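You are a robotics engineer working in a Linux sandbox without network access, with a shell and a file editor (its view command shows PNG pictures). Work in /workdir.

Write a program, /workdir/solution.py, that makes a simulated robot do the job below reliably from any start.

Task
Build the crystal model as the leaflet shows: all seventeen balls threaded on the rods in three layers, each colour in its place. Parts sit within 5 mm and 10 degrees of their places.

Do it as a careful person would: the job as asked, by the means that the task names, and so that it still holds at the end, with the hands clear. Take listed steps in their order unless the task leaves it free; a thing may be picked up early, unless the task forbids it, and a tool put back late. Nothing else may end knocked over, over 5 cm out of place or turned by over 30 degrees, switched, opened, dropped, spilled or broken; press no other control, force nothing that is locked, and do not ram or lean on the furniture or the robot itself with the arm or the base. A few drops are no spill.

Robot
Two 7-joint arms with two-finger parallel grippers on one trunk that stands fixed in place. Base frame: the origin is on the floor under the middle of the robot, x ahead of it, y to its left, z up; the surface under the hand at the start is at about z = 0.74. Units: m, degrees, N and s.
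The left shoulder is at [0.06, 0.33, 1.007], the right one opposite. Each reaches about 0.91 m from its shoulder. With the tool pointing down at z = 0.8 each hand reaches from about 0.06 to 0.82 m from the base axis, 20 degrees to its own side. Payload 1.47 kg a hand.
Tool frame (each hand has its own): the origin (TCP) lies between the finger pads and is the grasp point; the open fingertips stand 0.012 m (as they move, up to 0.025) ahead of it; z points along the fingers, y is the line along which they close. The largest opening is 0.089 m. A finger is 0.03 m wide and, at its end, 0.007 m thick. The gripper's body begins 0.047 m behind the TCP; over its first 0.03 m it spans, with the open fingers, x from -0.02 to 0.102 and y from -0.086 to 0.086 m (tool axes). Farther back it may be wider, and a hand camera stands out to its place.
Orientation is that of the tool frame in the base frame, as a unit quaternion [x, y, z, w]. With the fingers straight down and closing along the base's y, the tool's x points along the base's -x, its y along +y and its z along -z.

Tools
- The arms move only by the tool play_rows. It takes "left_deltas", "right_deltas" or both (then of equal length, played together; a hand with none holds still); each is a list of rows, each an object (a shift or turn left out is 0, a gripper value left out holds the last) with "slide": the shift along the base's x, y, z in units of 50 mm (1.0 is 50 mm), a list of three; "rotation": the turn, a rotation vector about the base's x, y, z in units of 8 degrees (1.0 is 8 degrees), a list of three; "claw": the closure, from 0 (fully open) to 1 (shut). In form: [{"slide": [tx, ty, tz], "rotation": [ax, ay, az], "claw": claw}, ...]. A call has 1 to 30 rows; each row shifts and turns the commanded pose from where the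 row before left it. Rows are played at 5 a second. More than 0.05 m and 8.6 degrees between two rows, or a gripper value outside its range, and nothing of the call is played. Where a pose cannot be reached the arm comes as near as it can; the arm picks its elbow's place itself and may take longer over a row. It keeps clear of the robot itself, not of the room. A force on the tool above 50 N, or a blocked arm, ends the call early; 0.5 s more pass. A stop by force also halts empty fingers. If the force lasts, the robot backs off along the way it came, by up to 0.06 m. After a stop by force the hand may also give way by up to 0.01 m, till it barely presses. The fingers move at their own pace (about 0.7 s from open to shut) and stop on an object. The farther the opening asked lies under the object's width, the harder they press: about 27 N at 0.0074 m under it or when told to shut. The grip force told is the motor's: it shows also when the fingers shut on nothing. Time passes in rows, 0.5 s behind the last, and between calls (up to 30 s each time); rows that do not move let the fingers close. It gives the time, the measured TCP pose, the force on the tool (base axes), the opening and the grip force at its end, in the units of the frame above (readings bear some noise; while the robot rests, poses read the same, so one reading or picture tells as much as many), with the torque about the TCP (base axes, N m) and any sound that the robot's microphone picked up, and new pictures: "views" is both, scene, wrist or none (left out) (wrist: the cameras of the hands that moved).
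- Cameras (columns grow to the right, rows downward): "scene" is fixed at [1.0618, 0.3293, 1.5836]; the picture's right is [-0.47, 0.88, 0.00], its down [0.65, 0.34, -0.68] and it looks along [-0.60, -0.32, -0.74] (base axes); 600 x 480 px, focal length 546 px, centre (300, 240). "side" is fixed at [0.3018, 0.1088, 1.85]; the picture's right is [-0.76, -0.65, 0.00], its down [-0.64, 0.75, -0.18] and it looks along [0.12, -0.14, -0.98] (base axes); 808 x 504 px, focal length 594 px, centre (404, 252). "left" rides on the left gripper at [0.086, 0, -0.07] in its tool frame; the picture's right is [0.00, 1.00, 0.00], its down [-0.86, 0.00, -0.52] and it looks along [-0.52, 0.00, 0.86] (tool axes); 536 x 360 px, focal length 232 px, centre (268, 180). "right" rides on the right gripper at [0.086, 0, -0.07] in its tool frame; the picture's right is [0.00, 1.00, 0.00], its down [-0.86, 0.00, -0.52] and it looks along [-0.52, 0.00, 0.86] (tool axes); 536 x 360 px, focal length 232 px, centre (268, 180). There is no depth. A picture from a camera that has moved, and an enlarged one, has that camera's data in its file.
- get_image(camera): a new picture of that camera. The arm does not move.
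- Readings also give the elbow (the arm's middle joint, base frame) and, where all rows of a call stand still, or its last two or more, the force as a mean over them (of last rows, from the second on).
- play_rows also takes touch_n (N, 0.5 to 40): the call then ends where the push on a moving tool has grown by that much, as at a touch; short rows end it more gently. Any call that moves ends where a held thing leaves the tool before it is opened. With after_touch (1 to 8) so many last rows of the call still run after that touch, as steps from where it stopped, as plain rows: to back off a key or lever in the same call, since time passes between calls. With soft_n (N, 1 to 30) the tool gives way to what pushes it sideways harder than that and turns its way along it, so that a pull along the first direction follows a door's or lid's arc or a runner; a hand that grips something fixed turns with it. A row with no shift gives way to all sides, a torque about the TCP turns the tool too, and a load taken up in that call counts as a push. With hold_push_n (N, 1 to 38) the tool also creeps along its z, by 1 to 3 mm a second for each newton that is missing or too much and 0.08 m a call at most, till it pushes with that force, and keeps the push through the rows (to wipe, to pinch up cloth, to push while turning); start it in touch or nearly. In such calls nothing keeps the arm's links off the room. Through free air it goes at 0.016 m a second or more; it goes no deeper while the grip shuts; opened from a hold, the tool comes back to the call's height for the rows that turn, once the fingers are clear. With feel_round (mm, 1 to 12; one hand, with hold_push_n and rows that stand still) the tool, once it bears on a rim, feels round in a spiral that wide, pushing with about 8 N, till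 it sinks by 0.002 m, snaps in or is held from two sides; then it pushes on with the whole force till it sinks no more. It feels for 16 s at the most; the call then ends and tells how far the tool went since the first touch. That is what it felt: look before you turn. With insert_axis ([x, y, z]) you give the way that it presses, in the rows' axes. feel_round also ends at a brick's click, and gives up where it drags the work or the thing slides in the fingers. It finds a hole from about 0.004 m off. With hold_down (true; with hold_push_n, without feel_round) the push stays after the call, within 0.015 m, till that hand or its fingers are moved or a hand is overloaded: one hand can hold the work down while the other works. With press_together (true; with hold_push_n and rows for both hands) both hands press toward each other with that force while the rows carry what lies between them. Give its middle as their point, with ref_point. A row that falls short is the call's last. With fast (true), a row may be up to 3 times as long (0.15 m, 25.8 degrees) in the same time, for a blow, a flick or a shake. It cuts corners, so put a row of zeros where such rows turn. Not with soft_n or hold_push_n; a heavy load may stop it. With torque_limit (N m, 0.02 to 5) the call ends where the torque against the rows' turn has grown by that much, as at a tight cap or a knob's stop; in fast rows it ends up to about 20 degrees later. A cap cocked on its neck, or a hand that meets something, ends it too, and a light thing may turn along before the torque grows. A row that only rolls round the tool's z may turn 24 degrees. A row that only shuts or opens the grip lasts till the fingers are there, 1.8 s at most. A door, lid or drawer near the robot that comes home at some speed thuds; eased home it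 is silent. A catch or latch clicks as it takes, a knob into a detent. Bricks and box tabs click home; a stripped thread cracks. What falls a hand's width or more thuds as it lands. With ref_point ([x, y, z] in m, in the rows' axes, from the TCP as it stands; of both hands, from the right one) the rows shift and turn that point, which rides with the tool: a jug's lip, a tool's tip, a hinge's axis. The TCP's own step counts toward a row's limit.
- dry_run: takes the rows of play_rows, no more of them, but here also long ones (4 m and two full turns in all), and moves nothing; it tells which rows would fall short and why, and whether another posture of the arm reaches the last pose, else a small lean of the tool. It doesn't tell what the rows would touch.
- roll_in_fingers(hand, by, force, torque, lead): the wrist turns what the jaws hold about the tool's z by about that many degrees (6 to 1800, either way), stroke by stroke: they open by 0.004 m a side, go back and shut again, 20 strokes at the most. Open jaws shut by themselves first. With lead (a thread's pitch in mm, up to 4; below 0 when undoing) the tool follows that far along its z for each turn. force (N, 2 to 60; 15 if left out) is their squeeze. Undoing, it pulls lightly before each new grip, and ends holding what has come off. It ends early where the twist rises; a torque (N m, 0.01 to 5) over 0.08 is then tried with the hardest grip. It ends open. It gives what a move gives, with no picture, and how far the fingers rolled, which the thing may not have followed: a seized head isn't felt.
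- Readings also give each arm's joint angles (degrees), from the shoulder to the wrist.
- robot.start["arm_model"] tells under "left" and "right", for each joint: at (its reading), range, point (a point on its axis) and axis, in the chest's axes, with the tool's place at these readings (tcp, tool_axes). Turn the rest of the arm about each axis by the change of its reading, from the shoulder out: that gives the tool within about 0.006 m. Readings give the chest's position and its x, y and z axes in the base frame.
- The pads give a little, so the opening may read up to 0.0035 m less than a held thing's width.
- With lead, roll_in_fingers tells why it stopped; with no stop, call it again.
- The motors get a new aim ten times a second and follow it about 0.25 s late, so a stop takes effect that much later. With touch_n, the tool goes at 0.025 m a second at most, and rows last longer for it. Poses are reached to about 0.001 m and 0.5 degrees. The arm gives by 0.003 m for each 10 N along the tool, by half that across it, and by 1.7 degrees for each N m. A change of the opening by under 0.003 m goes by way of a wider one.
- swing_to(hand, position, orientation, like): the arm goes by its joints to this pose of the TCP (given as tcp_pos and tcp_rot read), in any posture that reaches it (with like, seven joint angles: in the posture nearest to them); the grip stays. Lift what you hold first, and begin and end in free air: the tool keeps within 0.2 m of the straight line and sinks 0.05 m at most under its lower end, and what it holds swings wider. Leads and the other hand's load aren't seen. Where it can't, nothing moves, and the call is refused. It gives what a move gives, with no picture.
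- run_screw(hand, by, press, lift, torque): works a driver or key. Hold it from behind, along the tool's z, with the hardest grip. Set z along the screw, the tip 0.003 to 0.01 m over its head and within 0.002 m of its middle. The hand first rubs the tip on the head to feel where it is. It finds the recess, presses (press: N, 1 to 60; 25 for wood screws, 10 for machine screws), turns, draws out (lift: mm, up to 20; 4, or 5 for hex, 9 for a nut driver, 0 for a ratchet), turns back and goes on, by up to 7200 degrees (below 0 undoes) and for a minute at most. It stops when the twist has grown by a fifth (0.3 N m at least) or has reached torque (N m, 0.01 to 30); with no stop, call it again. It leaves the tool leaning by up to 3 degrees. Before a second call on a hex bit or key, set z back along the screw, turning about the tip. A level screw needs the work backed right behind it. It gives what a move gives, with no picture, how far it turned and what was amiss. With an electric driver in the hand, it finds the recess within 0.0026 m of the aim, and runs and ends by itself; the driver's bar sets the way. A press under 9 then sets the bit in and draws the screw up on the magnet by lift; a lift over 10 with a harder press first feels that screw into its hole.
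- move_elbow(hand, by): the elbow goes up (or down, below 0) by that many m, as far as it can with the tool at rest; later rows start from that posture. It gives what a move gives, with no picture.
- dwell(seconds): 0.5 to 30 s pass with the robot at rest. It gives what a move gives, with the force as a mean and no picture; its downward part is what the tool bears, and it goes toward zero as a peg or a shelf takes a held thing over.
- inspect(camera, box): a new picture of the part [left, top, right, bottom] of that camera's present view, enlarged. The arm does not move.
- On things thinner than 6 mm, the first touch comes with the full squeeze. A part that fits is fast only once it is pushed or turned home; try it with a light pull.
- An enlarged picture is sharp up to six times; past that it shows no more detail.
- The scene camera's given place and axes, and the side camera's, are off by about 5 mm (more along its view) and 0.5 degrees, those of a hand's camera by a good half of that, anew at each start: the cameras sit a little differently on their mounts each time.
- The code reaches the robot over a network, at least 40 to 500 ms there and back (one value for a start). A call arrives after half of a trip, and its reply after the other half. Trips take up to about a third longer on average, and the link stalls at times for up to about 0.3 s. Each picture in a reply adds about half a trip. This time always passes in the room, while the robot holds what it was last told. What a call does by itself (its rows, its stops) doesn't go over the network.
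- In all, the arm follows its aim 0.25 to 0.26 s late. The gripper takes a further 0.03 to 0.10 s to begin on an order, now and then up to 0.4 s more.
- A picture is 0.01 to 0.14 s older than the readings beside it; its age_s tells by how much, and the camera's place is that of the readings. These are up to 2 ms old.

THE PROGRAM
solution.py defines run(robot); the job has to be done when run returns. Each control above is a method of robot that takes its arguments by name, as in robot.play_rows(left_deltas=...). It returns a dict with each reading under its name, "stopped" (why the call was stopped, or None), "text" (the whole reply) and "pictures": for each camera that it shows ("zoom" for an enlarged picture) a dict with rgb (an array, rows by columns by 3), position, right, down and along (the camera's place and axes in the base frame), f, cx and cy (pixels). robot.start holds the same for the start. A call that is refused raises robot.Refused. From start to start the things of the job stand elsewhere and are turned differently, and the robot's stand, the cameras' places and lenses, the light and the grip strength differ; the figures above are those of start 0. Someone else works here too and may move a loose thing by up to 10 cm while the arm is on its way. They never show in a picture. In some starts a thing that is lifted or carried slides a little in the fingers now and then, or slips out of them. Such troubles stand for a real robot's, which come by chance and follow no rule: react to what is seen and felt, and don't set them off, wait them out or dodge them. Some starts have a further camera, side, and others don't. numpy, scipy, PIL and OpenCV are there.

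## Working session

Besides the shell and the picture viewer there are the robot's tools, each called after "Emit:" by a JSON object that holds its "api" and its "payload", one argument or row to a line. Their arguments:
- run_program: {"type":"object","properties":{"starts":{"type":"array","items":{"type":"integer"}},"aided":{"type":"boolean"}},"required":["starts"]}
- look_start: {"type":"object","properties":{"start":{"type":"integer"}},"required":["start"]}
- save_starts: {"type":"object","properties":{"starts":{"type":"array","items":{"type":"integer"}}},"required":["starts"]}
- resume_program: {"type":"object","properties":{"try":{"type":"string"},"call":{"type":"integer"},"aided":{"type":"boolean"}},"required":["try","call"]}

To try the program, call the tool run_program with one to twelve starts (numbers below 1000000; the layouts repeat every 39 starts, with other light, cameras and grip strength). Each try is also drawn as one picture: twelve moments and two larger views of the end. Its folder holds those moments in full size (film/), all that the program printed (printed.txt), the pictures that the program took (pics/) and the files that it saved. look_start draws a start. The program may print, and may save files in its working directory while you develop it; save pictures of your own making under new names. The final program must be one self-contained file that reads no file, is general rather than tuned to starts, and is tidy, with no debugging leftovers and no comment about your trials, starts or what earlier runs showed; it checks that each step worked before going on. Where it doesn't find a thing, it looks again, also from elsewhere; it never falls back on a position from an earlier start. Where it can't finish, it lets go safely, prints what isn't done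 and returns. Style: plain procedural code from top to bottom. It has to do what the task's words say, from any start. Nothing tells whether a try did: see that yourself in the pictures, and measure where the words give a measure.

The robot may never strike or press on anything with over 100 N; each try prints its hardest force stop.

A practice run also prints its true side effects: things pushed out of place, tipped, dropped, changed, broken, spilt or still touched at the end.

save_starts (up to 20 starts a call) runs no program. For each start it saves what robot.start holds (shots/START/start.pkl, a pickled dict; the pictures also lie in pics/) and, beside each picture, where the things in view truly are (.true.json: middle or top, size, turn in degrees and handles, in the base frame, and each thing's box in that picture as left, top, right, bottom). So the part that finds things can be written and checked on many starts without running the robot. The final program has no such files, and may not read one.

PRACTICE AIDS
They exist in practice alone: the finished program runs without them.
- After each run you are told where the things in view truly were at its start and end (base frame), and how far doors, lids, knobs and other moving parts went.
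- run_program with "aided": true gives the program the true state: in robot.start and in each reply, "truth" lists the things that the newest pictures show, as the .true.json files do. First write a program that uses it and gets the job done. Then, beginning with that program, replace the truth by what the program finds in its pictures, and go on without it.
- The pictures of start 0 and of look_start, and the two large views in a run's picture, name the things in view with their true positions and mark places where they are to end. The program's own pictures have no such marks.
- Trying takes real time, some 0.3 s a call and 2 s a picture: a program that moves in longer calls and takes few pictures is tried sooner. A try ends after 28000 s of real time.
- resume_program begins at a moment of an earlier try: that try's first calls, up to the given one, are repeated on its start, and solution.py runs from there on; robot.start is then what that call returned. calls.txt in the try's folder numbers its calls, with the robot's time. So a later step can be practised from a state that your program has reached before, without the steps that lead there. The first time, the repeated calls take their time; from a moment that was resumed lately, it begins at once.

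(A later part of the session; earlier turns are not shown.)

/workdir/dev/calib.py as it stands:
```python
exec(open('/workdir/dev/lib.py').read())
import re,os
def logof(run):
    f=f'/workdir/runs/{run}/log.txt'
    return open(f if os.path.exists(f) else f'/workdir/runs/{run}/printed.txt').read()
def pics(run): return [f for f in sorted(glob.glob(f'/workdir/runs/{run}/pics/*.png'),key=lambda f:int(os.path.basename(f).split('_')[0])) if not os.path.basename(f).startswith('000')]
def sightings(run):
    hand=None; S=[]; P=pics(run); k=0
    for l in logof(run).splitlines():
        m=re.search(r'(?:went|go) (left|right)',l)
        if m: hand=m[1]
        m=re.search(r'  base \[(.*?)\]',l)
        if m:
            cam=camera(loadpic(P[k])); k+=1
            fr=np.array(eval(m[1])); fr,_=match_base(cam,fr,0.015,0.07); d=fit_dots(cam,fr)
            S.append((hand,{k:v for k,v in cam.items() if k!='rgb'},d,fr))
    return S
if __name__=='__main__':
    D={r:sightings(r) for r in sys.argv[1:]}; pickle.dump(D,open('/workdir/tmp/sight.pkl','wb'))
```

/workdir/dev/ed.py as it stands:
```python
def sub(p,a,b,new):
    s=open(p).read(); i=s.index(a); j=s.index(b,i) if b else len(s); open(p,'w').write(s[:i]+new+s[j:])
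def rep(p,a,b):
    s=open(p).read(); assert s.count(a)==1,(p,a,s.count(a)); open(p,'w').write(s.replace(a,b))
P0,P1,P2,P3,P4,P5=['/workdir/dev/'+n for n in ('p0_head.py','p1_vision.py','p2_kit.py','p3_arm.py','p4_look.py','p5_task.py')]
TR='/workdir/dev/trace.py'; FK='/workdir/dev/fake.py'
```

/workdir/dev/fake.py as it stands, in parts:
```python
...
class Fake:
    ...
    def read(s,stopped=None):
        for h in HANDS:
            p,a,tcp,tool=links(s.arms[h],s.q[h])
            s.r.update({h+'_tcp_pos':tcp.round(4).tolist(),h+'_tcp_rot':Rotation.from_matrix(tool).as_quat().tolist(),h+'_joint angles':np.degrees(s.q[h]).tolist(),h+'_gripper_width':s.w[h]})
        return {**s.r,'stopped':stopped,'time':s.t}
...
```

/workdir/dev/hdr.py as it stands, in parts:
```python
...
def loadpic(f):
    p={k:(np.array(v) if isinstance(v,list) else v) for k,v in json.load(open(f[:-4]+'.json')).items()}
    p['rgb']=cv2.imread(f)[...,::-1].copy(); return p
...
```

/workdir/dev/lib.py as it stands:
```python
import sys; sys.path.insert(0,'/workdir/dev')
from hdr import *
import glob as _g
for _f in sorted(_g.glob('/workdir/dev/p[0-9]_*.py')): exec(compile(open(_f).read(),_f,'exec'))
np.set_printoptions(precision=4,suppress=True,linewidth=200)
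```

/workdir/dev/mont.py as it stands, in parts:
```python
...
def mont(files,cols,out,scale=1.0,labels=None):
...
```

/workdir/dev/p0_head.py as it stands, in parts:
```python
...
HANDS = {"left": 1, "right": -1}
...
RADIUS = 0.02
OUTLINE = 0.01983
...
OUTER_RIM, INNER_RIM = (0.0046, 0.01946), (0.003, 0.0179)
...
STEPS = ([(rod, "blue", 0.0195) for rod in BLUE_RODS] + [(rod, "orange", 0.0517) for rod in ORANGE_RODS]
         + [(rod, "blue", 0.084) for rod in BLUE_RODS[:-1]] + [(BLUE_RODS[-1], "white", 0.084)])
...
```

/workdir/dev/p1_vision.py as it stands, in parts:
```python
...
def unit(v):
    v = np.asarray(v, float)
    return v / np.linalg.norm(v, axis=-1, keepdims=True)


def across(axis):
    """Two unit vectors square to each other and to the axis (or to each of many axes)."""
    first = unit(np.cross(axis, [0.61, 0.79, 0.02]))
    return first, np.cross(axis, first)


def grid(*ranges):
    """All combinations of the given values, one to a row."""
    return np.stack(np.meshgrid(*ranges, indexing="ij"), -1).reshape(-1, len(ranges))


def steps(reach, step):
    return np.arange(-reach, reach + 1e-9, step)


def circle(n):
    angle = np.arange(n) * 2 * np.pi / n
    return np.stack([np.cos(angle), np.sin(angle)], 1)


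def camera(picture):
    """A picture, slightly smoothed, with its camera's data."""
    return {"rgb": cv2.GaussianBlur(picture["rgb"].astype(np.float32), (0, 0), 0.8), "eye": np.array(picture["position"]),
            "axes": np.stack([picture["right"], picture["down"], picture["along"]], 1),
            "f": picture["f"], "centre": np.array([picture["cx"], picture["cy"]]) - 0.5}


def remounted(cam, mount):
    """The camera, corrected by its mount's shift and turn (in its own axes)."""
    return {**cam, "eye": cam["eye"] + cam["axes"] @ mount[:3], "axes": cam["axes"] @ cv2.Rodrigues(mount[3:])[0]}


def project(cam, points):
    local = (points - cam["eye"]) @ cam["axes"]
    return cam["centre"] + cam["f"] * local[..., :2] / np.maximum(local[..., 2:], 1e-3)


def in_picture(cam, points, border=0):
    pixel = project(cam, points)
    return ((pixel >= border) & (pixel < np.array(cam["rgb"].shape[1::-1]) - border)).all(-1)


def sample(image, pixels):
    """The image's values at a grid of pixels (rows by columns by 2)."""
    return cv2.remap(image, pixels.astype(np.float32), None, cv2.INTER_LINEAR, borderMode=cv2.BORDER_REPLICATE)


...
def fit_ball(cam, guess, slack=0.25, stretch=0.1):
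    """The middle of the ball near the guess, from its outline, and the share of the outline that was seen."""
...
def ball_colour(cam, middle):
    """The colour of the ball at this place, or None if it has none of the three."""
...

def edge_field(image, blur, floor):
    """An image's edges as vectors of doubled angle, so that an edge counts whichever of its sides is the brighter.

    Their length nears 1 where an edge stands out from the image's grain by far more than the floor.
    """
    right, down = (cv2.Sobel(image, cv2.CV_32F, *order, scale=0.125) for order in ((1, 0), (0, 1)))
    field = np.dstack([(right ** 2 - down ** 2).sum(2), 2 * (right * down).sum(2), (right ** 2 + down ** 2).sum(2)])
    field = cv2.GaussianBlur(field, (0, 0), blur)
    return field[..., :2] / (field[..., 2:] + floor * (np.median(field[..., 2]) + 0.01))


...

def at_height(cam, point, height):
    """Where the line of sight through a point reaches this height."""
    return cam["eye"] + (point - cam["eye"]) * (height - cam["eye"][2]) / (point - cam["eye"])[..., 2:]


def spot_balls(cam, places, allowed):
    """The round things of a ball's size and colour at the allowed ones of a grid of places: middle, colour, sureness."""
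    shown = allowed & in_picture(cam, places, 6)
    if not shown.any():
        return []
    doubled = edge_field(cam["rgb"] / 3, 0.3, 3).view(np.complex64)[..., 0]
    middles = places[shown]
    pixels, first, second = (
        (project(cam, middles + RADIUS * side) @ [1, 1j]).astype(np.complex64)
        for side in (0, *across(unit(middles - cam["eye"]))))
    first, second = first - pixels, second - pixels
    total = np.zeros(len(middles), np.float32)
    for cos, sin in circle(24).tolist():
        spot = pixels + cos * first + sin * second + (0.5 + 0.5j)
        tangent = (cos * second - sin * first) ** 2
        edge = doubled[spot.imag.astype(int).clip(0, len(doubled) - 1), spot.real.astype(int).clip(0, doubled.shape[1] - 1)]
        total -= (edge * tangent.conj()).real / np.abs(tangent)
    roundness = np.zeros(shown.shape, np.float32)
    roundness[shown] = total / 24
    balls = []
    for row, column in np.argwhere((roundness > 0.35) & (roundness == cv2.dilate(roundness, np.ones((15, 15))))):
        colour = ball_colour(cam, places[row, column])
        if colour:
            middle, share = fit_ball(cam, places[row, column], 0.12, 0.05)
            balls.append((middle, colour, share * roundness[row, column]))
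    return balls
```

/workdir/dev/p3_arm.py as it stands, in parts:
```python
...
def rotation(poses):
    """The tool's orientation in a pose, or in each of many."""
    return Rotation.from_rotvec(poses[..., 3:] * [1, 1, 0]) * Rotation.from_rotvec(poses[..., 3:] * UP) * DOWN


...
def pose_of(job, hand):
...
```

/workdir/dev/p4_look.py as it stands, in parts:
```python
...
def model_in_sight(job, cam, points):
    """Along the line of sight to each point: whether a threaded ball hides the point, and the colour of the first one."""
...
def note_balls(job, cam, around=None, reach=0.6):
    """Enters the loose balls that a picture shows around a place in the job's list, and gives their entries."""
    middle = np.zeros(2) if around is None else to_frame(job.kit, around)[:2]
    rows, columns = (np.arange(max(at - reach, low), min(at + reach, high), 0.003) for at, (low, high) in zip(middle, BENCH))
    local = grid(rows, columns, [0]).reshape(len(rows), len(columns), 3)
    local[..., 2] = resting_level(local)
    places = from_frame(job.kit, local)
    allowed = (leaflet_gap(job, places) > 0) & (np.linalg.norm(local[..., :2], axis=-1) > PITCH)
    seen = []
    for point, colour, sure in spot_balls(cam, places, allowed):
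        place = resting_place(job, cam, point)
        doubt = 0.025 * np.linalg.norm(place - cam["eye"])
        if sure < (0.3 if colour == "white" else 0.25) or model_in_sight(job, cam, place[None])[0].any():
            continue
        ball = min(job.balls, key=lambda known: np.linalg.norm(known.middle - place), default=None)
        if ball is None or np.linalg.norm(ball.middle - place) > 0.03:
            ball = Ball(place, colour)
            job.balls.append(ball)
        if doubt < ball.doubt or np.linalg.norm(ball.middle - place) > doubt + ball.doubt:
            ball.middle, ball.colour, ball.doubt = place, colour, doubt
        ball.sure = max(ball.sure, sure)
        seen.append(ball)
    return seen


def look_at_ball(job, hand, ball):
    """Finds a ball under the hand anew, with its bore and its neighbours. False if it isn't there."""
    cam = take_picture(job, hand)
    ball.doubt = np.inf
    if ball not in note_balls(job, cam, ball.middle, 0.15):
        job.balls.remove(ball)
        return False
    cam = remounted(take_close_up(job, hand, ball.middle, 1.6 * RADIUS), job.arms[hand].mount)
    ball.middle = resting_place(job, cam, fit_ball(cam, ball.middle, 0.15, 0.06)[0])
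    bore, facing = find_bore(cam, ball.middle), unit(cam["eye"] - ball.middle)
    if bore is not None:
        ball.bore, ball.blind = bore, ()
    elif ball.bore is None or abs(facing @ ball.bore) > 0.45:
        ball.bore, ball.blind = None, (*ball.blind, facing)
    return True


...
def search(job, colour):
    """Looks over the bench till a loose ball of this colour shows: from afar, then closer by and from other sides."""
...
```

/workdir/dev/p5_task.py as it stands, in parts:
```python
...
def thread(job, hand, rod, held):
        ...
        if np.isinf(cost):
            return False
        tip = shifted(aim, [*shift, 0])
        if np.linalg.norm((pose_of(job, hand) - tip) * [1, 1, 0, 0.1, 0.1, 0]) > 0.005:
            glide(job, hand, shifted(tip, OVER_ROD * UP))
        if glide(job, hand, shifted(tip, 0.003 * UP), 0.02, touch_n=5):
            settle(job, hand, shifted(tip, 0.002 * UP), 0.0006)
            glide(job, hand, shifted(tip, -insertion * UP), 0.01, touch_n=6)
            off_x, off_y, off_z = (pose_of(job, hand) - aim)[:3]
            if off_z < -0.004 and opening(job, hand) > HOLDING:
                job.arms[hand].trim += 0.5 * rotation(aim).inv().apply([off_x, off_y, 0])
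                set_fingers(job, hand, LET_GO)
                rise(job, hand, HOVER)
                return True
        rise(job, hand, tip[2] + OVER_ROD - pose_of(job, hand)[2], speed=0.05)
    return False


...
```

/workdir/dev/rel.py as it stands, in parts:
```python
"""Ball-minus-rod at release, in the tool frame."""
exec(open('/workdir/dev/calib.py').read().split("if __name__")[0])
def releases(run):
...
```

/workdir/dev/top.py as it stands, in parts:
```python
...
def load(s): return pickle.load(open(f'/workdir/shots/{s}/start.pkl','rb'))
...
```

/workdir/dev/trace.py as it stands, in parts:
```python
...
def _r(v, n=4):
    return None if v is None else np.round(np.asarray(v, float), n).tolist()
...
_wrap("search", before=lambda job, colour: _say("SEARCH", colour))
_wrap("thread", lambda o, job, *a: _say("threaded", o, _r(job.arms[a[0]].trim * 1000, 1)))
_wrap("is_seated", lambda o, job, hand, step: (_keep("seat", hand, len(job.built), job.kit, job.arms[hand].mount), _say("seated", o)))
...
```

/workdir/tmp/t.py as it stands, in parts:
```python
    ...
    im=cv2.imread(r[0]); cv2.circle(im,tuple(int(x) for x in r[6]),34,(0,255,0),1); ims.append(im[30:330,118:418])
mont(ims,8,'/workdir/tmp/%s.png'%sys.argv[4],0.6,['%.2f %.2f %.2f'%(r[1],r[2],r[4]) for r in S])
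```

View /workdir/tmp/a.png

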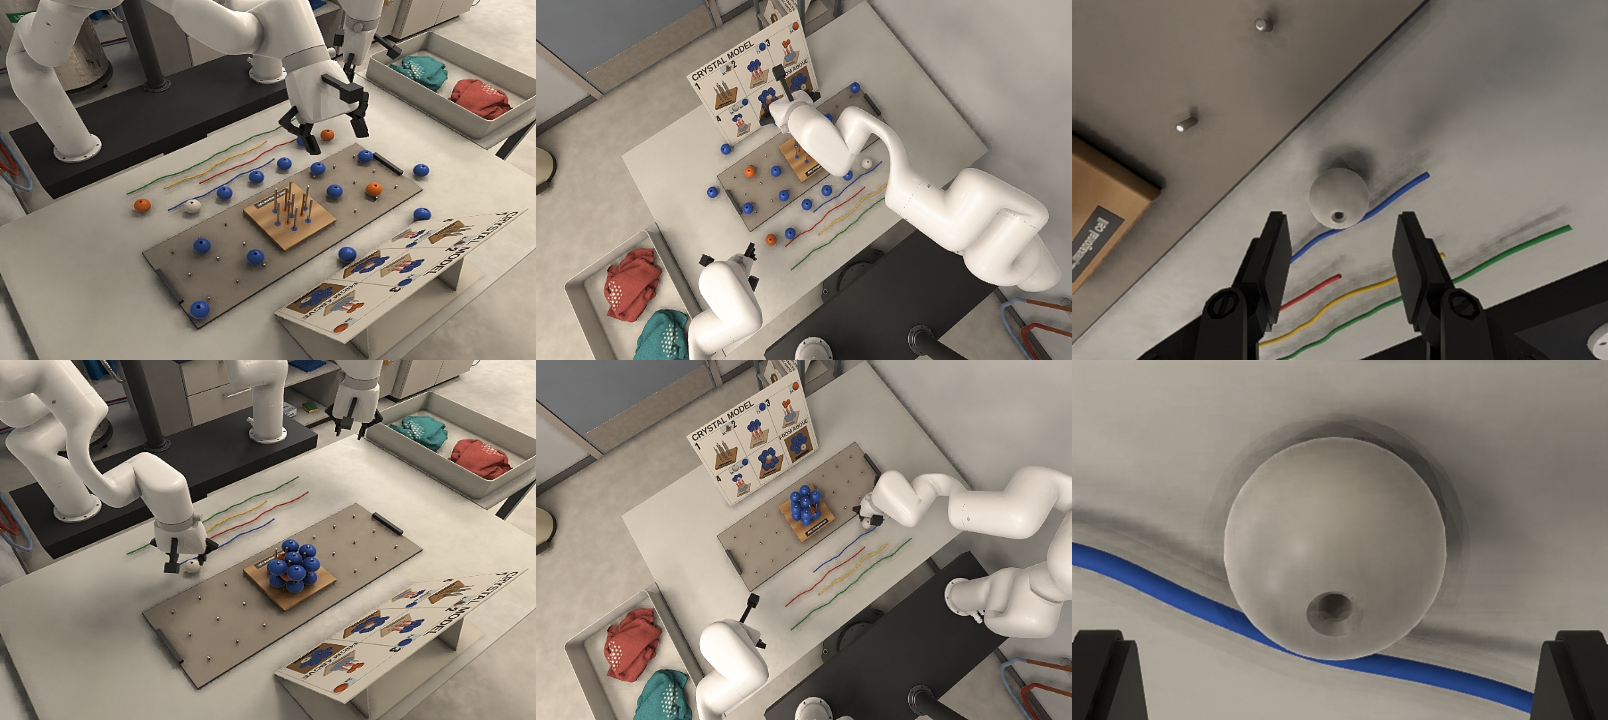

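```bash
cd /workdir; cat > dev/whiteset.py <<'EOF'
exec(open('/workdir/dev/calib.py').read().split("if __name__")[0])
out=[]
for run in sys.argv[1:]:
    L=logof(run).splitlines(); P=pics(run); w=None
    for l in L:
        if m:=re.search(r"kit \d (\[.*?\]) (\{.*\})",l): kit=np.array(eval(m[1])); err=eval(m[2])
        if m:=re.search(r"leaflet (\[.*?\])",l): lf=np.array(eval(m[1]))
        if w is None and (m:=re.search(r"p(\d+)   look True \('white', (\[.*?\])",l)): w=np.array(eval(m[2])); last=int(m[1])
    if w is None: continue
    done=[int(m[1]) for l in L if (m:=re.search(r"p(\d+) seated True",l))]
    for k,f in enumerate(P[:last]):
        if 'zoom' in f: continue
        name=f[:-4].split('_')[-1]
        out.append((run,f,np.array(err[name][:6])/1000 if name in HANDS else np.zeros(6),kit,lf,sum(d<=k for d in done),w))
pickle.dump(out,open('/workdir/tmp/white.pkl','wb')); print(len(out))
EOF
python3 dev/whiteset.py $(cd runs; ls -d 011* 012*); cat > tmp/t8.py <<'EOF'
exec(open('/workdir/dev/calib.py').read().split("if __name__")[0])
D=pickle.load(open('/workdir/tmp/white.pkl','rb'))
def roundness(cam, middles, doubled):
    pixels, first, second = ((project(cam, middles + RADIUS * side) @ [1, 1j]).astype(np.complex64) for side in (0, *across(unit(middles - cam["eye"]))))
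    first, second = first - pixels, second - pixels
    total = 0
    for cos, sin in circle(24).tolist():
        spot = pixels + cos * first + sin * second + (0.5 + 0.5j)
        tangent = (cos * second - sin * first) ** 2
        edge = doubled[spot.imag.astype(int).clip(0, len(doubled) - 1), spot.real.astype(int).clip(0, doubled.shape[1] - 1)]
        total = total-(edge * tangent.conj()).real / np.abs(tangent)
    return total/24
for run,f,mount,kit,lf,n,w in D:
    cam=remounted(camera(loadpic(f)),mount); d=np.linalg.norm(w-cam['eye'])
    if not in_picture(cam,w,15) or (d>0.19 and d<0.8): continue
    db=edge_field(cam["rgb"] / 3, 0.3, 3).view(np.complex64)[..., 0]
    G=w+grid(steps(0.015,0.003),steps(0.015,0.003),[0])+0.0013; r=roundness(cam,G,db); g=G[r.argmax()]
    G2=w+grid(steps(0.015,0.001),steps(0.015,0.001),[0]); r2=roundness(cam,G2,db)
    print(run[9:],f[-14:-4],'%.2f'%d,'%.2f %.2f %.2f'%(r.max(),r2.max(),fit_ball(cam,g,0.12,0.05)[1]),ball_colour(cam,g),end=' | ')
EOF
python3 tmp/t8.py | sed 's/white/w/g; s/s\///g'
```

```text
444
102 /045_scene 1.63 0.56 0.60 0.40 w | 102 046_side 1.16 0.96 0.97 0.93 w | 102 129_left 0.19 0.81 0.97 1.00 w | 102 170_left 0.18 0.21 0.27 0.50 w | 102 /368_scene 1.63 0.51 0.52 0.64 w | 102 369_side 1.16 0.95 0.97 0.97 w | 102 /428_right 0.15 0.90 0.98 1.00 w | 119 /041_scene 1.15 0.08 0.19 0.46 None | 119 042_side 1.39 0.42 0.43 0.47 w | 119 453_left 0.16 0.70 0.83 0.99 w | 123 /048_scene 1.11 0.47 0.50 0.49 w | 123 049_side 1.41 0.47 0.54 0.58 w | 123 362_left 0.15 0.62 0.84 0.83 w | 53 /045_scene 1.09 0.52 0.55 0.51 w | 53 046_side 1.07 0.83 0.90 0.76 w | 53 /326_right 0.18 0.44 0.51 0.61 w | 53 /400_right 0.15 0.58 0.78 0.74 w | 70 /044_scene 1.65 0.55 0.58 0.56 w | 70 045_side 1.09 0.85 0.90 0.74 w | 70 /380_right 0.16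 0.75 0.81 0.82 w | 70 /381_scene 1.65 0.37 0.43 0.64 w | 70 382_side 1.09 0.34 0.35 0.43 w | 70 448_left 0.17 0.53 0.75 0.64 w | 98 /046_scene 1.15 0.74 0.74 0.58 w | 98 047_side 1.11 0.66 0.74 0.67 w | 98 388_left 0.18 0.49 0.86 0.94 w | 157 /046_scene 1.25 0.58 0.62 0.56 w | 157 047_side 1.51 0.91 0.91 0.68 w | 157 /129_right 0.14 0.56 0.57 0.82 w | 157 /376_right 0.15 0.54 0.68 0.31 w | 159 /044_scene 1.11 0.29 0.29 0.33 None | 159 045_side 1.38 0.39 0.37 0.33 w | 159 /087_right 0.18 0.52 0.50 0.90 w | 159 /191_right 0.12 0.40 0.46 0.67 w | 159 /421_right 0.15 0.53 0.78 0.75 w | 160 /040_scene 1.01 0.56 0.64 0.64 w | 160 041_side 1.12 0.92 0.93 0.61 w | 160 /417_right 0.15 0.53 0.82 0.36 w | 160 /418_scene 1.01 0.67 0.65 0.53 w | 160 419_side 1.12 0.59 0.62 0.43 w | 160 /473_right 0.15 0.64 0.82 0.79 w | 163 /044_scene 1.22 0.42 0.45 0.38 None | 163 045_side 1.10 0.91 0.95 0.99 w | 163 /131_right 0.15 0.61 0.70 0.82 w | 163 /134_right 0.14 0.44 0.50 0.64 w | 163 /460_right 0.16 0.57 0.78 0.46 w | 165 /045_scene 1.48 0.52 0.53 0.65 w | 165 046_side 1.17 0.79 0.80 0.61 w | 165 /362_right 0.15 0.73 0.86 0.78 w | 166 /038_scene 1.11 0.95 0.98 0.97 w | 166 039_side 1.14 0.96 0.98 1.00 w | 166 /144_right 0.17 0.56 0.61 0.93 w | 166 373_left 0.18 0.74 0.95 0.97 w | 167 /042_scene 1.08 0.53 0.61 0.49 w | 167 043_side 1.12 0.47 0.54 0.61 w | 167 /421_right 0.15 0.49 0.79 0.71 w | 168 /040_scene 1.29 0.48 0.49 0.57 w | 168 041_side 1.18 0.19 0.19 0.56 w | 168 /377_right 0.17 0.59 0.62 0.33 w | 168 /378_scene 1.29 0.51 0.61 0.44 None | 168 379_side 1.18 0.50 0.49 0.47 w | 168 /383_right 0.15 0.69 0.85 0.74 w | 169 /048_scene 0.86 0.91 0.92 1.00 w | 169 049_side 1.45 0.94 0.97 0.96 w | 169 /397_right 0.15 0.46 0.82 0.93 w | 171 /042_scene 0.94 0.90 0.96 0.94 w | 171 043_side 1.53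 0.82 0.82 0.82 w | 171 /160_right 0.15 0.23 0.30 0.43 w | 171 397_left 0.18 0.63 0.84 0.82 w | 
```

```bash
cd /workdir; cp dev/p1_vision.py tmp/p1_old.py; cat > tmp/e5.py <<'EOF'
import sys; sys.path.insert(0,'/workdir/dev')
from ed import *
sub(P1,'def spot_balls',None,'''def roundness(cam, field, middles):
    """How well a picture's edge field agrees with the outline of a ball at each of these places (up to 1)."""
    edges = field.view(np.complex64)[..., 0]
    pixels, first, second = ((project(cam, middles + OUTLINE * side) @ [1, 1j]).astype(np.complex64)
                             for side in (0, *across(unit(middles - cam["eye"]))))
    first, second = first - pixels, second - pixels
    total = np.zeros(len(middles), np.float32)
    for cos, sin in circle(24).tolist():
        spot = pixels + cos * first + sin * second + (0.5 + 0.5j)
        tangent = (cos * second - sin * first) ** 2
        edge = edges[spot.imag.astype(int).clip(0, len(edges) - 1), spot.real.astype(int).clip(0, edges.shape[1] - 1)]
        total -= (edge * tangent.conj()).real / np.abs(tangent)
    return total / 24


def spot_balls(cam, places, allowed):
    """The round things of a ball's size and colour at the allowed ones of a grid of places: middle, colour, roundness."""
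    shown = allowed & in_picture(cam, places, 6)
    if not shown.any():
        return []
    field = edge_field(cam["rgb"] / 3, 0.3, 3)
    rough = np.zeros(shown.shape, np.float32)
    rough[shown] = roundness(cam, field, places[shown])
    balls = []
    for place in places[(rough > 0.3) & (rough == cv2.dilate(rough, np.ones((15, 15))))]:
        nearby = place + grid(steps(0.004, 0.001), steps(0.004, 0.001), steps(0.002, 0.002))
        scores = roundness(cam, field, nearby)
        middle = nearby[np.argmax(scores)]
        colour = ball_colour(cam, middle)
        if colour:
            balls.append((middle, colour, scores.max()))
    return balls
''')
EOF
python3 tmp/e5.py; cat > tmp/t9.py <<'EOF'
exec(open('/workdir/dev/calib.py').read().split("if __name__")[0])
D=pickle.load(open('/workdir/tmp/white.pkl','rb'))[int(sys.argv[1])::2]
out=[]
_sb=spot_balls
def spot_balls(cam,places,allowed):
    r=_sb(cam,places,allowed)
    for m,c,s in r:
        if not model_in_sight(job,cam,m[None])[0].any(): out.append((run,f,mount,m,c,s,fit_ball(cam,m,0.06,0.05)[1],np.linalg.norm(m-cam['eye']),np.linalg.norm((m-w)[:2])))
    return []
for run,f,mount,kit,lf,n,w in D:
    cam=remounted(camera(loadpic(f)),mount); job=SimpleNamespace(kit=kit,leaflet=lf,built=STEPS[:n],balls=[])
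    if cam['eye'][2]<0.94: note_balls(job,cam,at_height(cam,cam['eye']+cam['axes'][:,2],0.76),0.15)
    else: note_balls(job,cam)
pickle.dump(out,open('/workdir/tmp/det%s.pkl'%sys.argv[1],'wb'))
EOF
time (python3 tmp/t9.py 0 & python3 tmp/t9.py 1; wait); python3 - <<'EOF'
import pickle,numpy as np
np.set_printoptions(precision=2,suppress=True,linewidth=200)
D=pickle.load(open('/workdir/tmp/det0.pkl','rb'))+pickle.load(open('/workdir/tmp/det1.pkl','rb'))
for lo,hi in ((0,0.22),(0.22,0.7),(0.7,3)):
    for name,t in (('white true',lambda d:d[4]=='white' and d[8]<0.025),('white false',lambda d:d[4]=='white' and d[8]>=0.025),('colour',lambda d:d[4]!='white')):
        A=np.array([(d[5],d[6]) for d in D if lo<d[7]<=hi and t(d)])
        print(lo,name,len(A),'round',np.histogram(A[:,0],np.arange(0.3,1.01,0.05))[0],'prod',np.histogram(A.prod(1),np.arange(0.1,0.61,0.05))[0]) if len(A) else 0
EOF
```

```text
0 white true 42 round [0 1 1 4 4 5 3 4 3 1 2 9 3 2] prod [2 7 5 1 0 3 1 2 1 2]
0 white false 883 round [253 375 190  52   9   4   0   0   0   0   0   0   0   0] prod [458 155  10   0   0   0   0   0   0   0]
0 colour 491 round [  0   2   5   9  17   9   6  15  14   8  13  41 169 183] prod [ 6  7  6  8  6 11  7  8 15 20]
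0.22 white true 41 round [0 0 2 4 5 4 7 5 1 3 2 1 4 3] prod [2 2 5 4 8 1 4 3 0 0]
0.22 white false 1567 round [397 611 331 156  51  17   3   1   0   0   0   0   0   0] prod [669 508 140  17   3   0   0   0   0   0]
0.22 colour 282 round [  0   3   3  15   8  11  14   7  10  12  14  57 107  21] prod [ 8 11  8  8  7 10  7  8  6  7]
0.7 white true 33 round [0 1 1 3 1 4 3 3 2 1 1 1 5 7] prod [1 2 4 3 3 2 0 4 1 1]
0.7 white false 1608 round [468 567 330 152  53  22   8   4   1   3   0   0   0   0] prod [534 722 224  43   7   0   1   0   1   1]
0.7 colour 435 round [  0   1   1   2   5   4   0   3   4   9  33  94 176 103] prod [ 0  3  3  4  4  1  3  3  5 13]
real	1m36.613s
user	2m58.107s
sys	0m6.397s
```

```bash
cd /workdir; cat > tmp/t10.py <<'EOF'
exec(open('/workdir/dev/calib.py').read().split("if __name__")[0])
D=pickle.load(open('/workdir/tmp/det%s.pkl'%sys.argv[1],'rb'))
def fine(cam,field,middles):
    px=project(cam,middles[:,None]+OUTLINE*circle(72)@np.stack(across(unit(middles-cam['eye'])),1))
    t=((np.roll(px,1,1)-np.roll(px,-1,1))@[1,1j])**2
    return -((sample(field,px)@[1,1j])*t.conj()/np.abs(t)).real
last=None; out=[]
for d in D:
    run,f,mount,m=d[:4]
    if f!=last:
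        cam=remounted(camera(loadpic(f)),mount); last=f
        im=20*np.sqrt(cam['rgb']+8); hp=im-cv2.GaussianBlur(im,(0,0),2.5)
        F=[edge_field(cam["rgb"] / 3, 0.3, 3),edge_field(cam["rgb"] / 3, 0.8, 3),edge_field(hp,0.8,3),edge_field(hp,0.8,10)]
    G=m+grid(steps(0.003,0.001),steps(0.003,0.001),steps(0.002,0.002)); r=[]
    for fl in F:
        a=fine(cam,fl,G); k=a.mean(1).argmax(); sect=np.sort(a[k].reshape(12,6).mean(1)); r+=[a[k].mean(),sect[:6].mean()]
    out.append((*d,r))
pickle.dump(out,open('/workdir/tmp/detf%s.pkl'%sys.argv[1],'wb'))
EOF
python3 tmp/t10.py 0 & python3 tmp/t10.py 1; wait; cat > tmp/t11.py <<'EOF'
import pickle,numpy as np
np.set_printoptions(precision=2,suppress=True,linewidth=200)
D=pickle.load(open('/workdir/tmp/detf0.pkl','rb'))+pickle.load(open('/workdir/tmp/detf1.pkl','rb'))
for lo,hi in ((0,0.22),(0.22,0.7),(0.7,3)):
    T=np.array([d[9] for d in D if lo<d[7]<=hi and d[4]=='white' and d[8]<0.015]); F=np.array([d[9] for d in D if lo<d[7]<=hi and d[4]=='white' and d[8]>0.025]); C=np.array([d[9] for d in D if lo<d[7]<=hi and d[4]!='white'])
    for k in range(8): print(lo,k,'true',np.percentile(T[:,k],[0,10,25,50]),'false',np.sort(F[:,k])[[-50,-20,-10,-5,-2,-1]],'hit',(T[:,k]>np.sort(F[:,k])[-10]).mean().round(2),'col',np.percentile(C[:,k],[1,5,10,25]))
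EOF
python3 tmp/t11.py
```

```text
0 0 true [0.38 0.46 0.56 0.82] false [0.41 0.45 0.46 0.5  0.55 0.55] hit 0.88 col [0.41 0.59 0.7  0.91]
0 1 true [-0.03  0.13  0.34  0.67] false [0.15 0.19 0.22 0.24 0.32 0.36] hit 0.82 col [0.1  0.27 0.46 0.85]
0 2 true [0.4  0.5  0.61 0.81] false [0.41 0.45 0.47 0.5  0.54 0.54] hit 0.94 col [0.41 0.6  0.7  0.89]
0 3 true [-0.    0.14  0.35  0.67] false [0.14 0.18 0.21 0.24 0.29 0.3 ] hit 0.85 col [0.1  0.32 0.5  0.82]
0 4 true [0.27 0.49 0.66 0.84] false [0.42 0.45 0.46 0.49 0.51 0.55] hit 0.94 col [0.25 0.59 0.73 0.9 ]
0 5 true [-0.03  0.18  0.46  0.75] false [0.1  0.14 0.18 0.21 0.25 0.25] hit 0.91 col [0.04 0.32 0.54 0.84]
0 6 true [0.18 0.4  0.57 0.78] false [0.4  0.43 0.44 0.48 0.52 0.53] hit 0.85 col [0.19 0.52 0.67 0.83]
0 7 true [0.01 0.15 0.32 0.63] false [0.09 0.13 0.16 0.2  0.23 0.23] hit 0.85 col [0.02 0.27 0.48 0.77]
0.22 0 true [0.36 0.48 0.55 0.63] false [0.47 0.5  0.52 0.55 0.59 0.66] hit 0.78 col [0.4  0.47 0.51 0.73]
0.22 1 true [0.03 0.15 0.24 0.4 ] false [0.2  0.27 0.29 0.32 0.37 0.39] hit 0.66 col [-0.01  0.12  0.21  0.58]
0.22 2 true [0.36 0.53 0.56 0.65] false [0.46 0.5  0.52 0.54 0.61 0.65] hit 0.91 col [0.39 0.47 0.51 0.72]
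0.22 3 true [0.07 0.19 0.31 0.44] false [0.18 0.24 0.27 0.29 0.37 0.39] hit 0.84 col [-0.01  0.12  0.22  0.54]
0.22 4 true [0.44 0.57 0.61 0.67] false [0.45 0.48 0.5  0.53 0.56 0.56] hit 0.94 col [0.27 0.37 0.48 0.73]
0.22 5 true [0.17 0.34 0.4  0.48] false [0.14 0.17 0.21 0.24 0.3  0.37] hit 0.97 col [-0.05  0.09  0.19  0.55]
0.22 6 true [0.3  0.45 0.53 0.59] false [0.44 0.47 0.49 0.52 0.54 0.54] hit 0.84 col [0.24 0.32 0.44 0.66]
0.22 7 true [0.12 0.25 0.3  0.41] false [0.13 0.17 0.2  0.22 0.26 0.36] hit 0.94 col [-0.07  0.05  0.17  0.49]
0.7 0 true [0.44 0.52 0.56 0.83] false [0.49 0.54 0.58 0.65 0.71 0.75] hit 0.72 col [0.48 0.74 0.8  0.85]
0.7 1 true [0.12 0.21 0.34 0.73] false [0.25 0.31 0.36 0.47 0.54 0.56] hit 0.72 col [0.17 0.56 0.66 0.75]
0.7 2 true [0.36 0.52 0.66 0.86] false [0.46 0.5  0.56 0.63 0.72 0.74] hit 0.8 col [0.44 0.67 0.74 0.81]
0.7 3 true [0.01 0.25 0.41 0.8 ] false [0.21 0.28 0.34 0.46 0.57 0.6 ] hit 0.76 col [0.12 0.49 0.6  0.68]
0.7 4 true [0.22 0.51 0.64 0.87] false [0.42 0.47 0.52 0.59 0.71 0.73] hit 0.88 col [0.37 0.65 0.73 0.81]
0.7 5 true [-0.11  0.31  0.43  0.81] false [0.12 0.21 0.24 0.32 0.54 0.57] hit 0.92 col [0.04 0.43 0.57 0.7 ]
0.7 6 true [0.16 0.48 0.59 0.82] false [0.41 0.45 0.49 0.56 0.69 0.71] hit 0.88 col [0.36 0.61 0.7  0.77]
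0.7 7 true [-0.1   0.26  0.37  0.75] false [0.1  0.18 0.22 0.3  0.53 0.55] hit 0.92 col [0.04 0.38 0.53 0.64]
```

```bash
cd /workdir; cat > tmp/e6.py <<'EOF'
import sys; sys.path.insert(0,'/workdir/dev')
from ed import *
sub(P1,'def edge_field','def at_height','''def edge_field(cam, blur, floor):
    """A picture's sharp edges as vectors of doubled angle, so that an edge counts whichever of its sides is the brighter.

    Their length nears 1 where an edge stands out from the picture's grain by far more than the floor.
    """
    image = 20 * np.sqrt(cam["rgb"] + 8)
    image -= cv2.GaussianBlur(image, (0, 0), 2.5)
    right, down = (cv2.Sobel(image, cv2.CV_32F, *order, scale=0.125) for order in ((1, 0), (0, 1)))
    field = np.dstack([(right ** 2 - down ** 2).sum(2), 2 * (right * down).sum(2), (right ** 2 + down ** 2).sum(2)])
    field = cv2.GaussianBlur(field, (0, 0), blur)
    return field[..., :2] / (field[..., 2:] + floor * (np.median(field[..., 2]) + 0.01))


def agreement(cam, field, rings):
    """How well a picture's edges run along rings of points (rings by points by 3), at each point: up to 1."""
    pixels = project(cam, rings).astype(np.float32)
    tangents = (np.roll(pixels, 1, 1) - np.roll(pixels, -1, 1)).view(np.complex64)[..., 0] ** 2
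    return -(sample(field, pixels).view(np.complex64)[..., 0] * tangents.conj()).real / (np.abs(tangents) + 1e-9)


def find_bore(cam, middle, shaded=(0, 0, 0)):
    """The direction from a ball's middle to the mouth of its bore in a close-up; None if no mouth shows.

    The two sides of the ball that lie along the shaded direction are left out.
    """
    best = facing = unit(cam["eye"] - middle)
    horizon = RADIUS / np.linalg.norm(cam["eye"] - middle)
    for reach, step, blur, floor, needed in ((1.3, 0.03, 1.2, 2, 0.42), (0.1, 0.006, 0.5, 30, -1)):
        field = edge_field(cam, blur, floor)
        offsets = grid(steps(reach, step), steps(reach, step))
        angle = np.linalg.norm(offsets, axis=1, keepdims=True)
        axes = np.cos(angle) * best + np.sinc(angle / np.pi) * offsets @ np.array(across(best))
        axes = axes[(axes @ facing > horizon + 0.2) & (np.abs(axes @ shaded) < 0.7)]
        spokes = circle(24) @ np.stack(across(axes), 1)
        outer, inner = (agreement(cam, field, middle + level * axes[:, None] + radius * spokes)
                        for radius, level in (OUTER_RIM, INNER_RIM))
        inner_shown = (axes[:, None] - spokes) @ facing > horizon
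        scores = (outer + inner * inner_shown).sum(1) / (1 + inner_shown).sum(1)
        if scores.max() < needed:
            return None
        best = axes[np.argmax(scores)]
    return best


''')
sub(P1,'def roundness',None,'''def outlines(cam, middles, count):
    """So many points on the outline of a ball at each of these places."""
    return middles[:, None] + OUTLINE * circle(count) @ np.stack(across(unit(middles - cam["eye"])), 1)


def spot_balls(cam, places, allowed):
    """The round things of a ball's size and colour at the allowed ones of a grid of places: middle, colour, sureness."""
    shown = allowed & in_picture(cam, places, 6)
    if not shown.any():
        return []
    field = edge_field(cam, 0.8, 3)
    roundness = np.zeros(shown.shape, np.float32)
    roundness[shown] = np.concatenate([agreement(cam, field, outlines(cam, some, 24)).mean(1)
                                       for some in np.array_split(places[shown], shown.sum() // 2000 + 1)])
    balls = []
    for place in places[(roundness > 0.35) & (roundness == cv2.dilate(roundness, np.ones((15, 15))))]:
        nearby = place + grid(steps(0.003, 0.001), steps(0.003, 0.001), steps(0.002, 0.002))
        arcs = agreement(cam, field, outlines(cam, nearby, 72)).reshape(len(nearby), 12, 6).mean(2)
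        best = np.argmax(arcs.sum(1))
        # The faintest arcs count the most: a chance pattern seldom closes the ring.
        sure = np.average(np.sort(arcs[best]), weights=np.repeat([3, 1], 6))
        colour = ball_colour(cam, nearby[best]) if sure > 0.25 else None
        if colour and (colour != "white" or sure > 0.37):
            balls.append((nearby[best], colour, sure))
    return balls
''')
rep(P4,'''        if sure < (0.3 if colour == "white" else 0.25) or model_in_sight''','''        if model_in_sight''')
rep(P4,'fit_ball(cam, ball.middle, 0.15, 0.06)[0]','fit_ball(cam, ball.middle, 0.09, 0.06)[0]')
rep(P5,'''                job.arms[hand].trim += 0.5 * rotation(aim).inv().apply([off_x, off_y, 0])
''','''                job.arms[hand].bias = job.arms[hand].bias + 0.3 * off * [1, 1, 0]
                job.arms[hand].trim += 0.3 * rotation(aim).inv().apply(off * [1, 1, 0])
''')
rep(P5,'''            off_x, off_y, off_z = (pose_of(job, hand) - aim)[:3]
            if off_z < -0.004''','''            off = (pose_of(job, hand) - aim)[:3]
            if off[2] < -0.004''')
rep(TR,'_r(job.arms[a[0]].trim * 1000, 1))','_r(job.arms[a[0]].trim * 1000, 1), _r(job.arms[a[0]].bias * 1000, 1))')
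EOF
python3 tmp/e6.py; time (python3 tmp/t9.py 0 & python3 tmp/t9.py 1; wait); cat > tmp/t12.py <<'EOF'
exec(open('/workdir/dev/calib.py').read().split("if __name__")[0])
D=pickle.load(open('/workdir/tmp/det0.pkl','rb'))+pickle.load(open('/workdir/tmp/det1.pkl','rb'))
for lo,hi in ((0,0.22),(0.22,0.7),(0.7,3)):
    for name,t in (('white true',lambda d:d[4]=='white' and d[8]<0.025),('white false',lambda d:d[4]=='white' and d[8]>=0.025),('colour',lambda d:d[4]!='white')):
        A=np.array([(d[5],d[6]) for d in D if lo<d[7]<=hi and t(d)])
        print(lo,name,len(A),'sure',np.histogram(A[:,0],np.arange(0.25,1.01,0.05))[0]) if len(A) else 0
ims=[];lab=[]
S=[d for d in D if d[4]=='white' and d[8]>=0.025][:20]+sorted([d for d in D if d[4]!='white' and d[5]<0.5],key=lambda d:d[5])[::2][:30]
for run,f,mount,m,c,s,*_ in S:
    cam=remounted(camera(loadpic(f)),mount); im=cv2.copyMakeBorder(cv2.imread(f),200,200,200,200,0)
    P=project(cam,outlines(cam,m[None],16)[0])+200; x,y=P.mean(0).astype(int); h=int(np.ptp(P,axis=0).max()*1.1)
    im=cv2.resize(im[y-h:y+h,x-h:x+h],(130,130),interpolation=cv2.INTER_CUBIC)
    for q in (P+0.5-[x-h,y-h])*65/h: cv2.circle(im,tuple(q.astype(int).tolist()),1,(0,255,0),-1)
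    ims.append(im); lab.append('%s %.2f'%(c[0],s))
mont(ims,10,'tmp/a.png',1,lab)
EOF
python3 tmp/t12.py
```

```text
0 white true 38 sure [ 0  0  2  1  4  2  2  1  0  2  4 10  5  3  2]
0 white false 1 sure [0 0 1 0 0 0 0 0 0 0 0 0 0 0 0]
0 colour 478 sure [  0   2   4   3   5  16   6   4   4   5  14  29 122 212  52]
0.22 white true 36 sure [0 0 0 3 5 3 8 3 1 3 3 3 1 3 0]
0.22 white false 7 sure [0 0 3 3 1 0 0 0 0 0 0 0 0 0 0]
0.22 colour 274 sure [ 1 10  5  8  5  7 14 10 10 26 37 53 48 31  9]
0.7 white true 28 sure [0 0 1 2 0 4 0 1 3 3 1 2 5 6 0]
0.7 white false 17 sure [0 0 6 6 3 1 0 1 0 0 0 0 0 0 0]
0.7 colour 428 sure [ 1  1  3  1  6  3  6 15 27 39 60 68 98 89 11]
real	0m49.918s
user	1m32.140s
sys	0m4.337s
```

View /workdir/tmp/a.png

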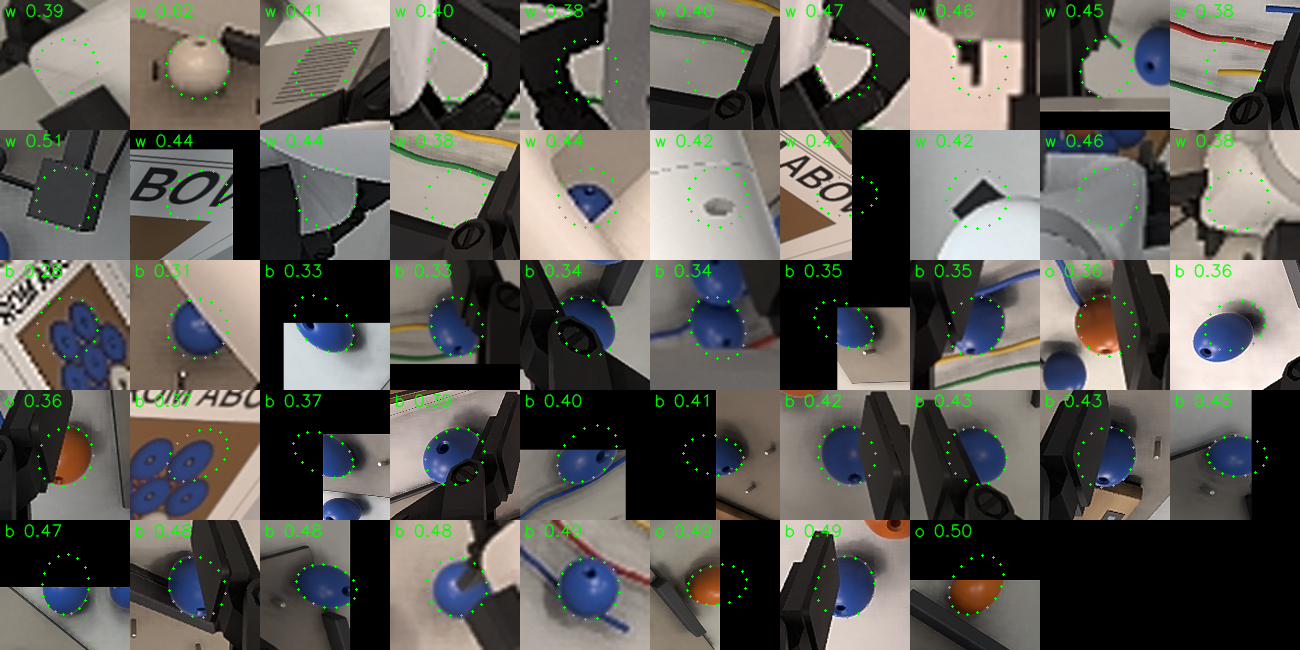

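```bash
cd /workdir && ls dev && wc -l dev/p*.py && cat dev/build.sh && cat dev/fakes.sh
```

```text
base.py
boreset.py
build.sh
calib.py
ed.py
fake.py
fakes.sh
hdr.py
kin.py
lib.py
mont.py
p0_head.py
p1_vision.py
p2_kit.py
p3_arm.py
p4_look.py
p5_task.py
rel.py
top.py
trace.py
truth.py
whiteset.py
   87 dev/p0_head.py
  204 dev/p1_vision.py
  107 dev/p2_kit.py
  346 dev/p3_arm.py
  235 dev/p4_look.py
  299 dev/p5_task.py
 1278 total
#!/bin/bash
cd /workdir
if [ "$1" = final ]; then cat dev/p[0-9]_*.py > solution.py; else cat dev/p[0-9]_*.py dev/trace.py > solution.py; fi
python3 -c "import ast,sys; ast.parse(open('/workdir/solution.py').read())" && wc -l solution.py
#!/bin/bash
cd /workdir; A=(); B=(); k=0
for s in "$@"; do if (( k++ % 2 )); then B+=($s); else A+=($s); fi; done
python3 dev/fake.py ${A[@]} > tmp/f0.txt 2>&1 & python3 dev/fake.py ${B[@]} > tmp/f1.txt 2>&1; wait; cat tmp/f0.txt tmp/f1.txt | sort -n
```

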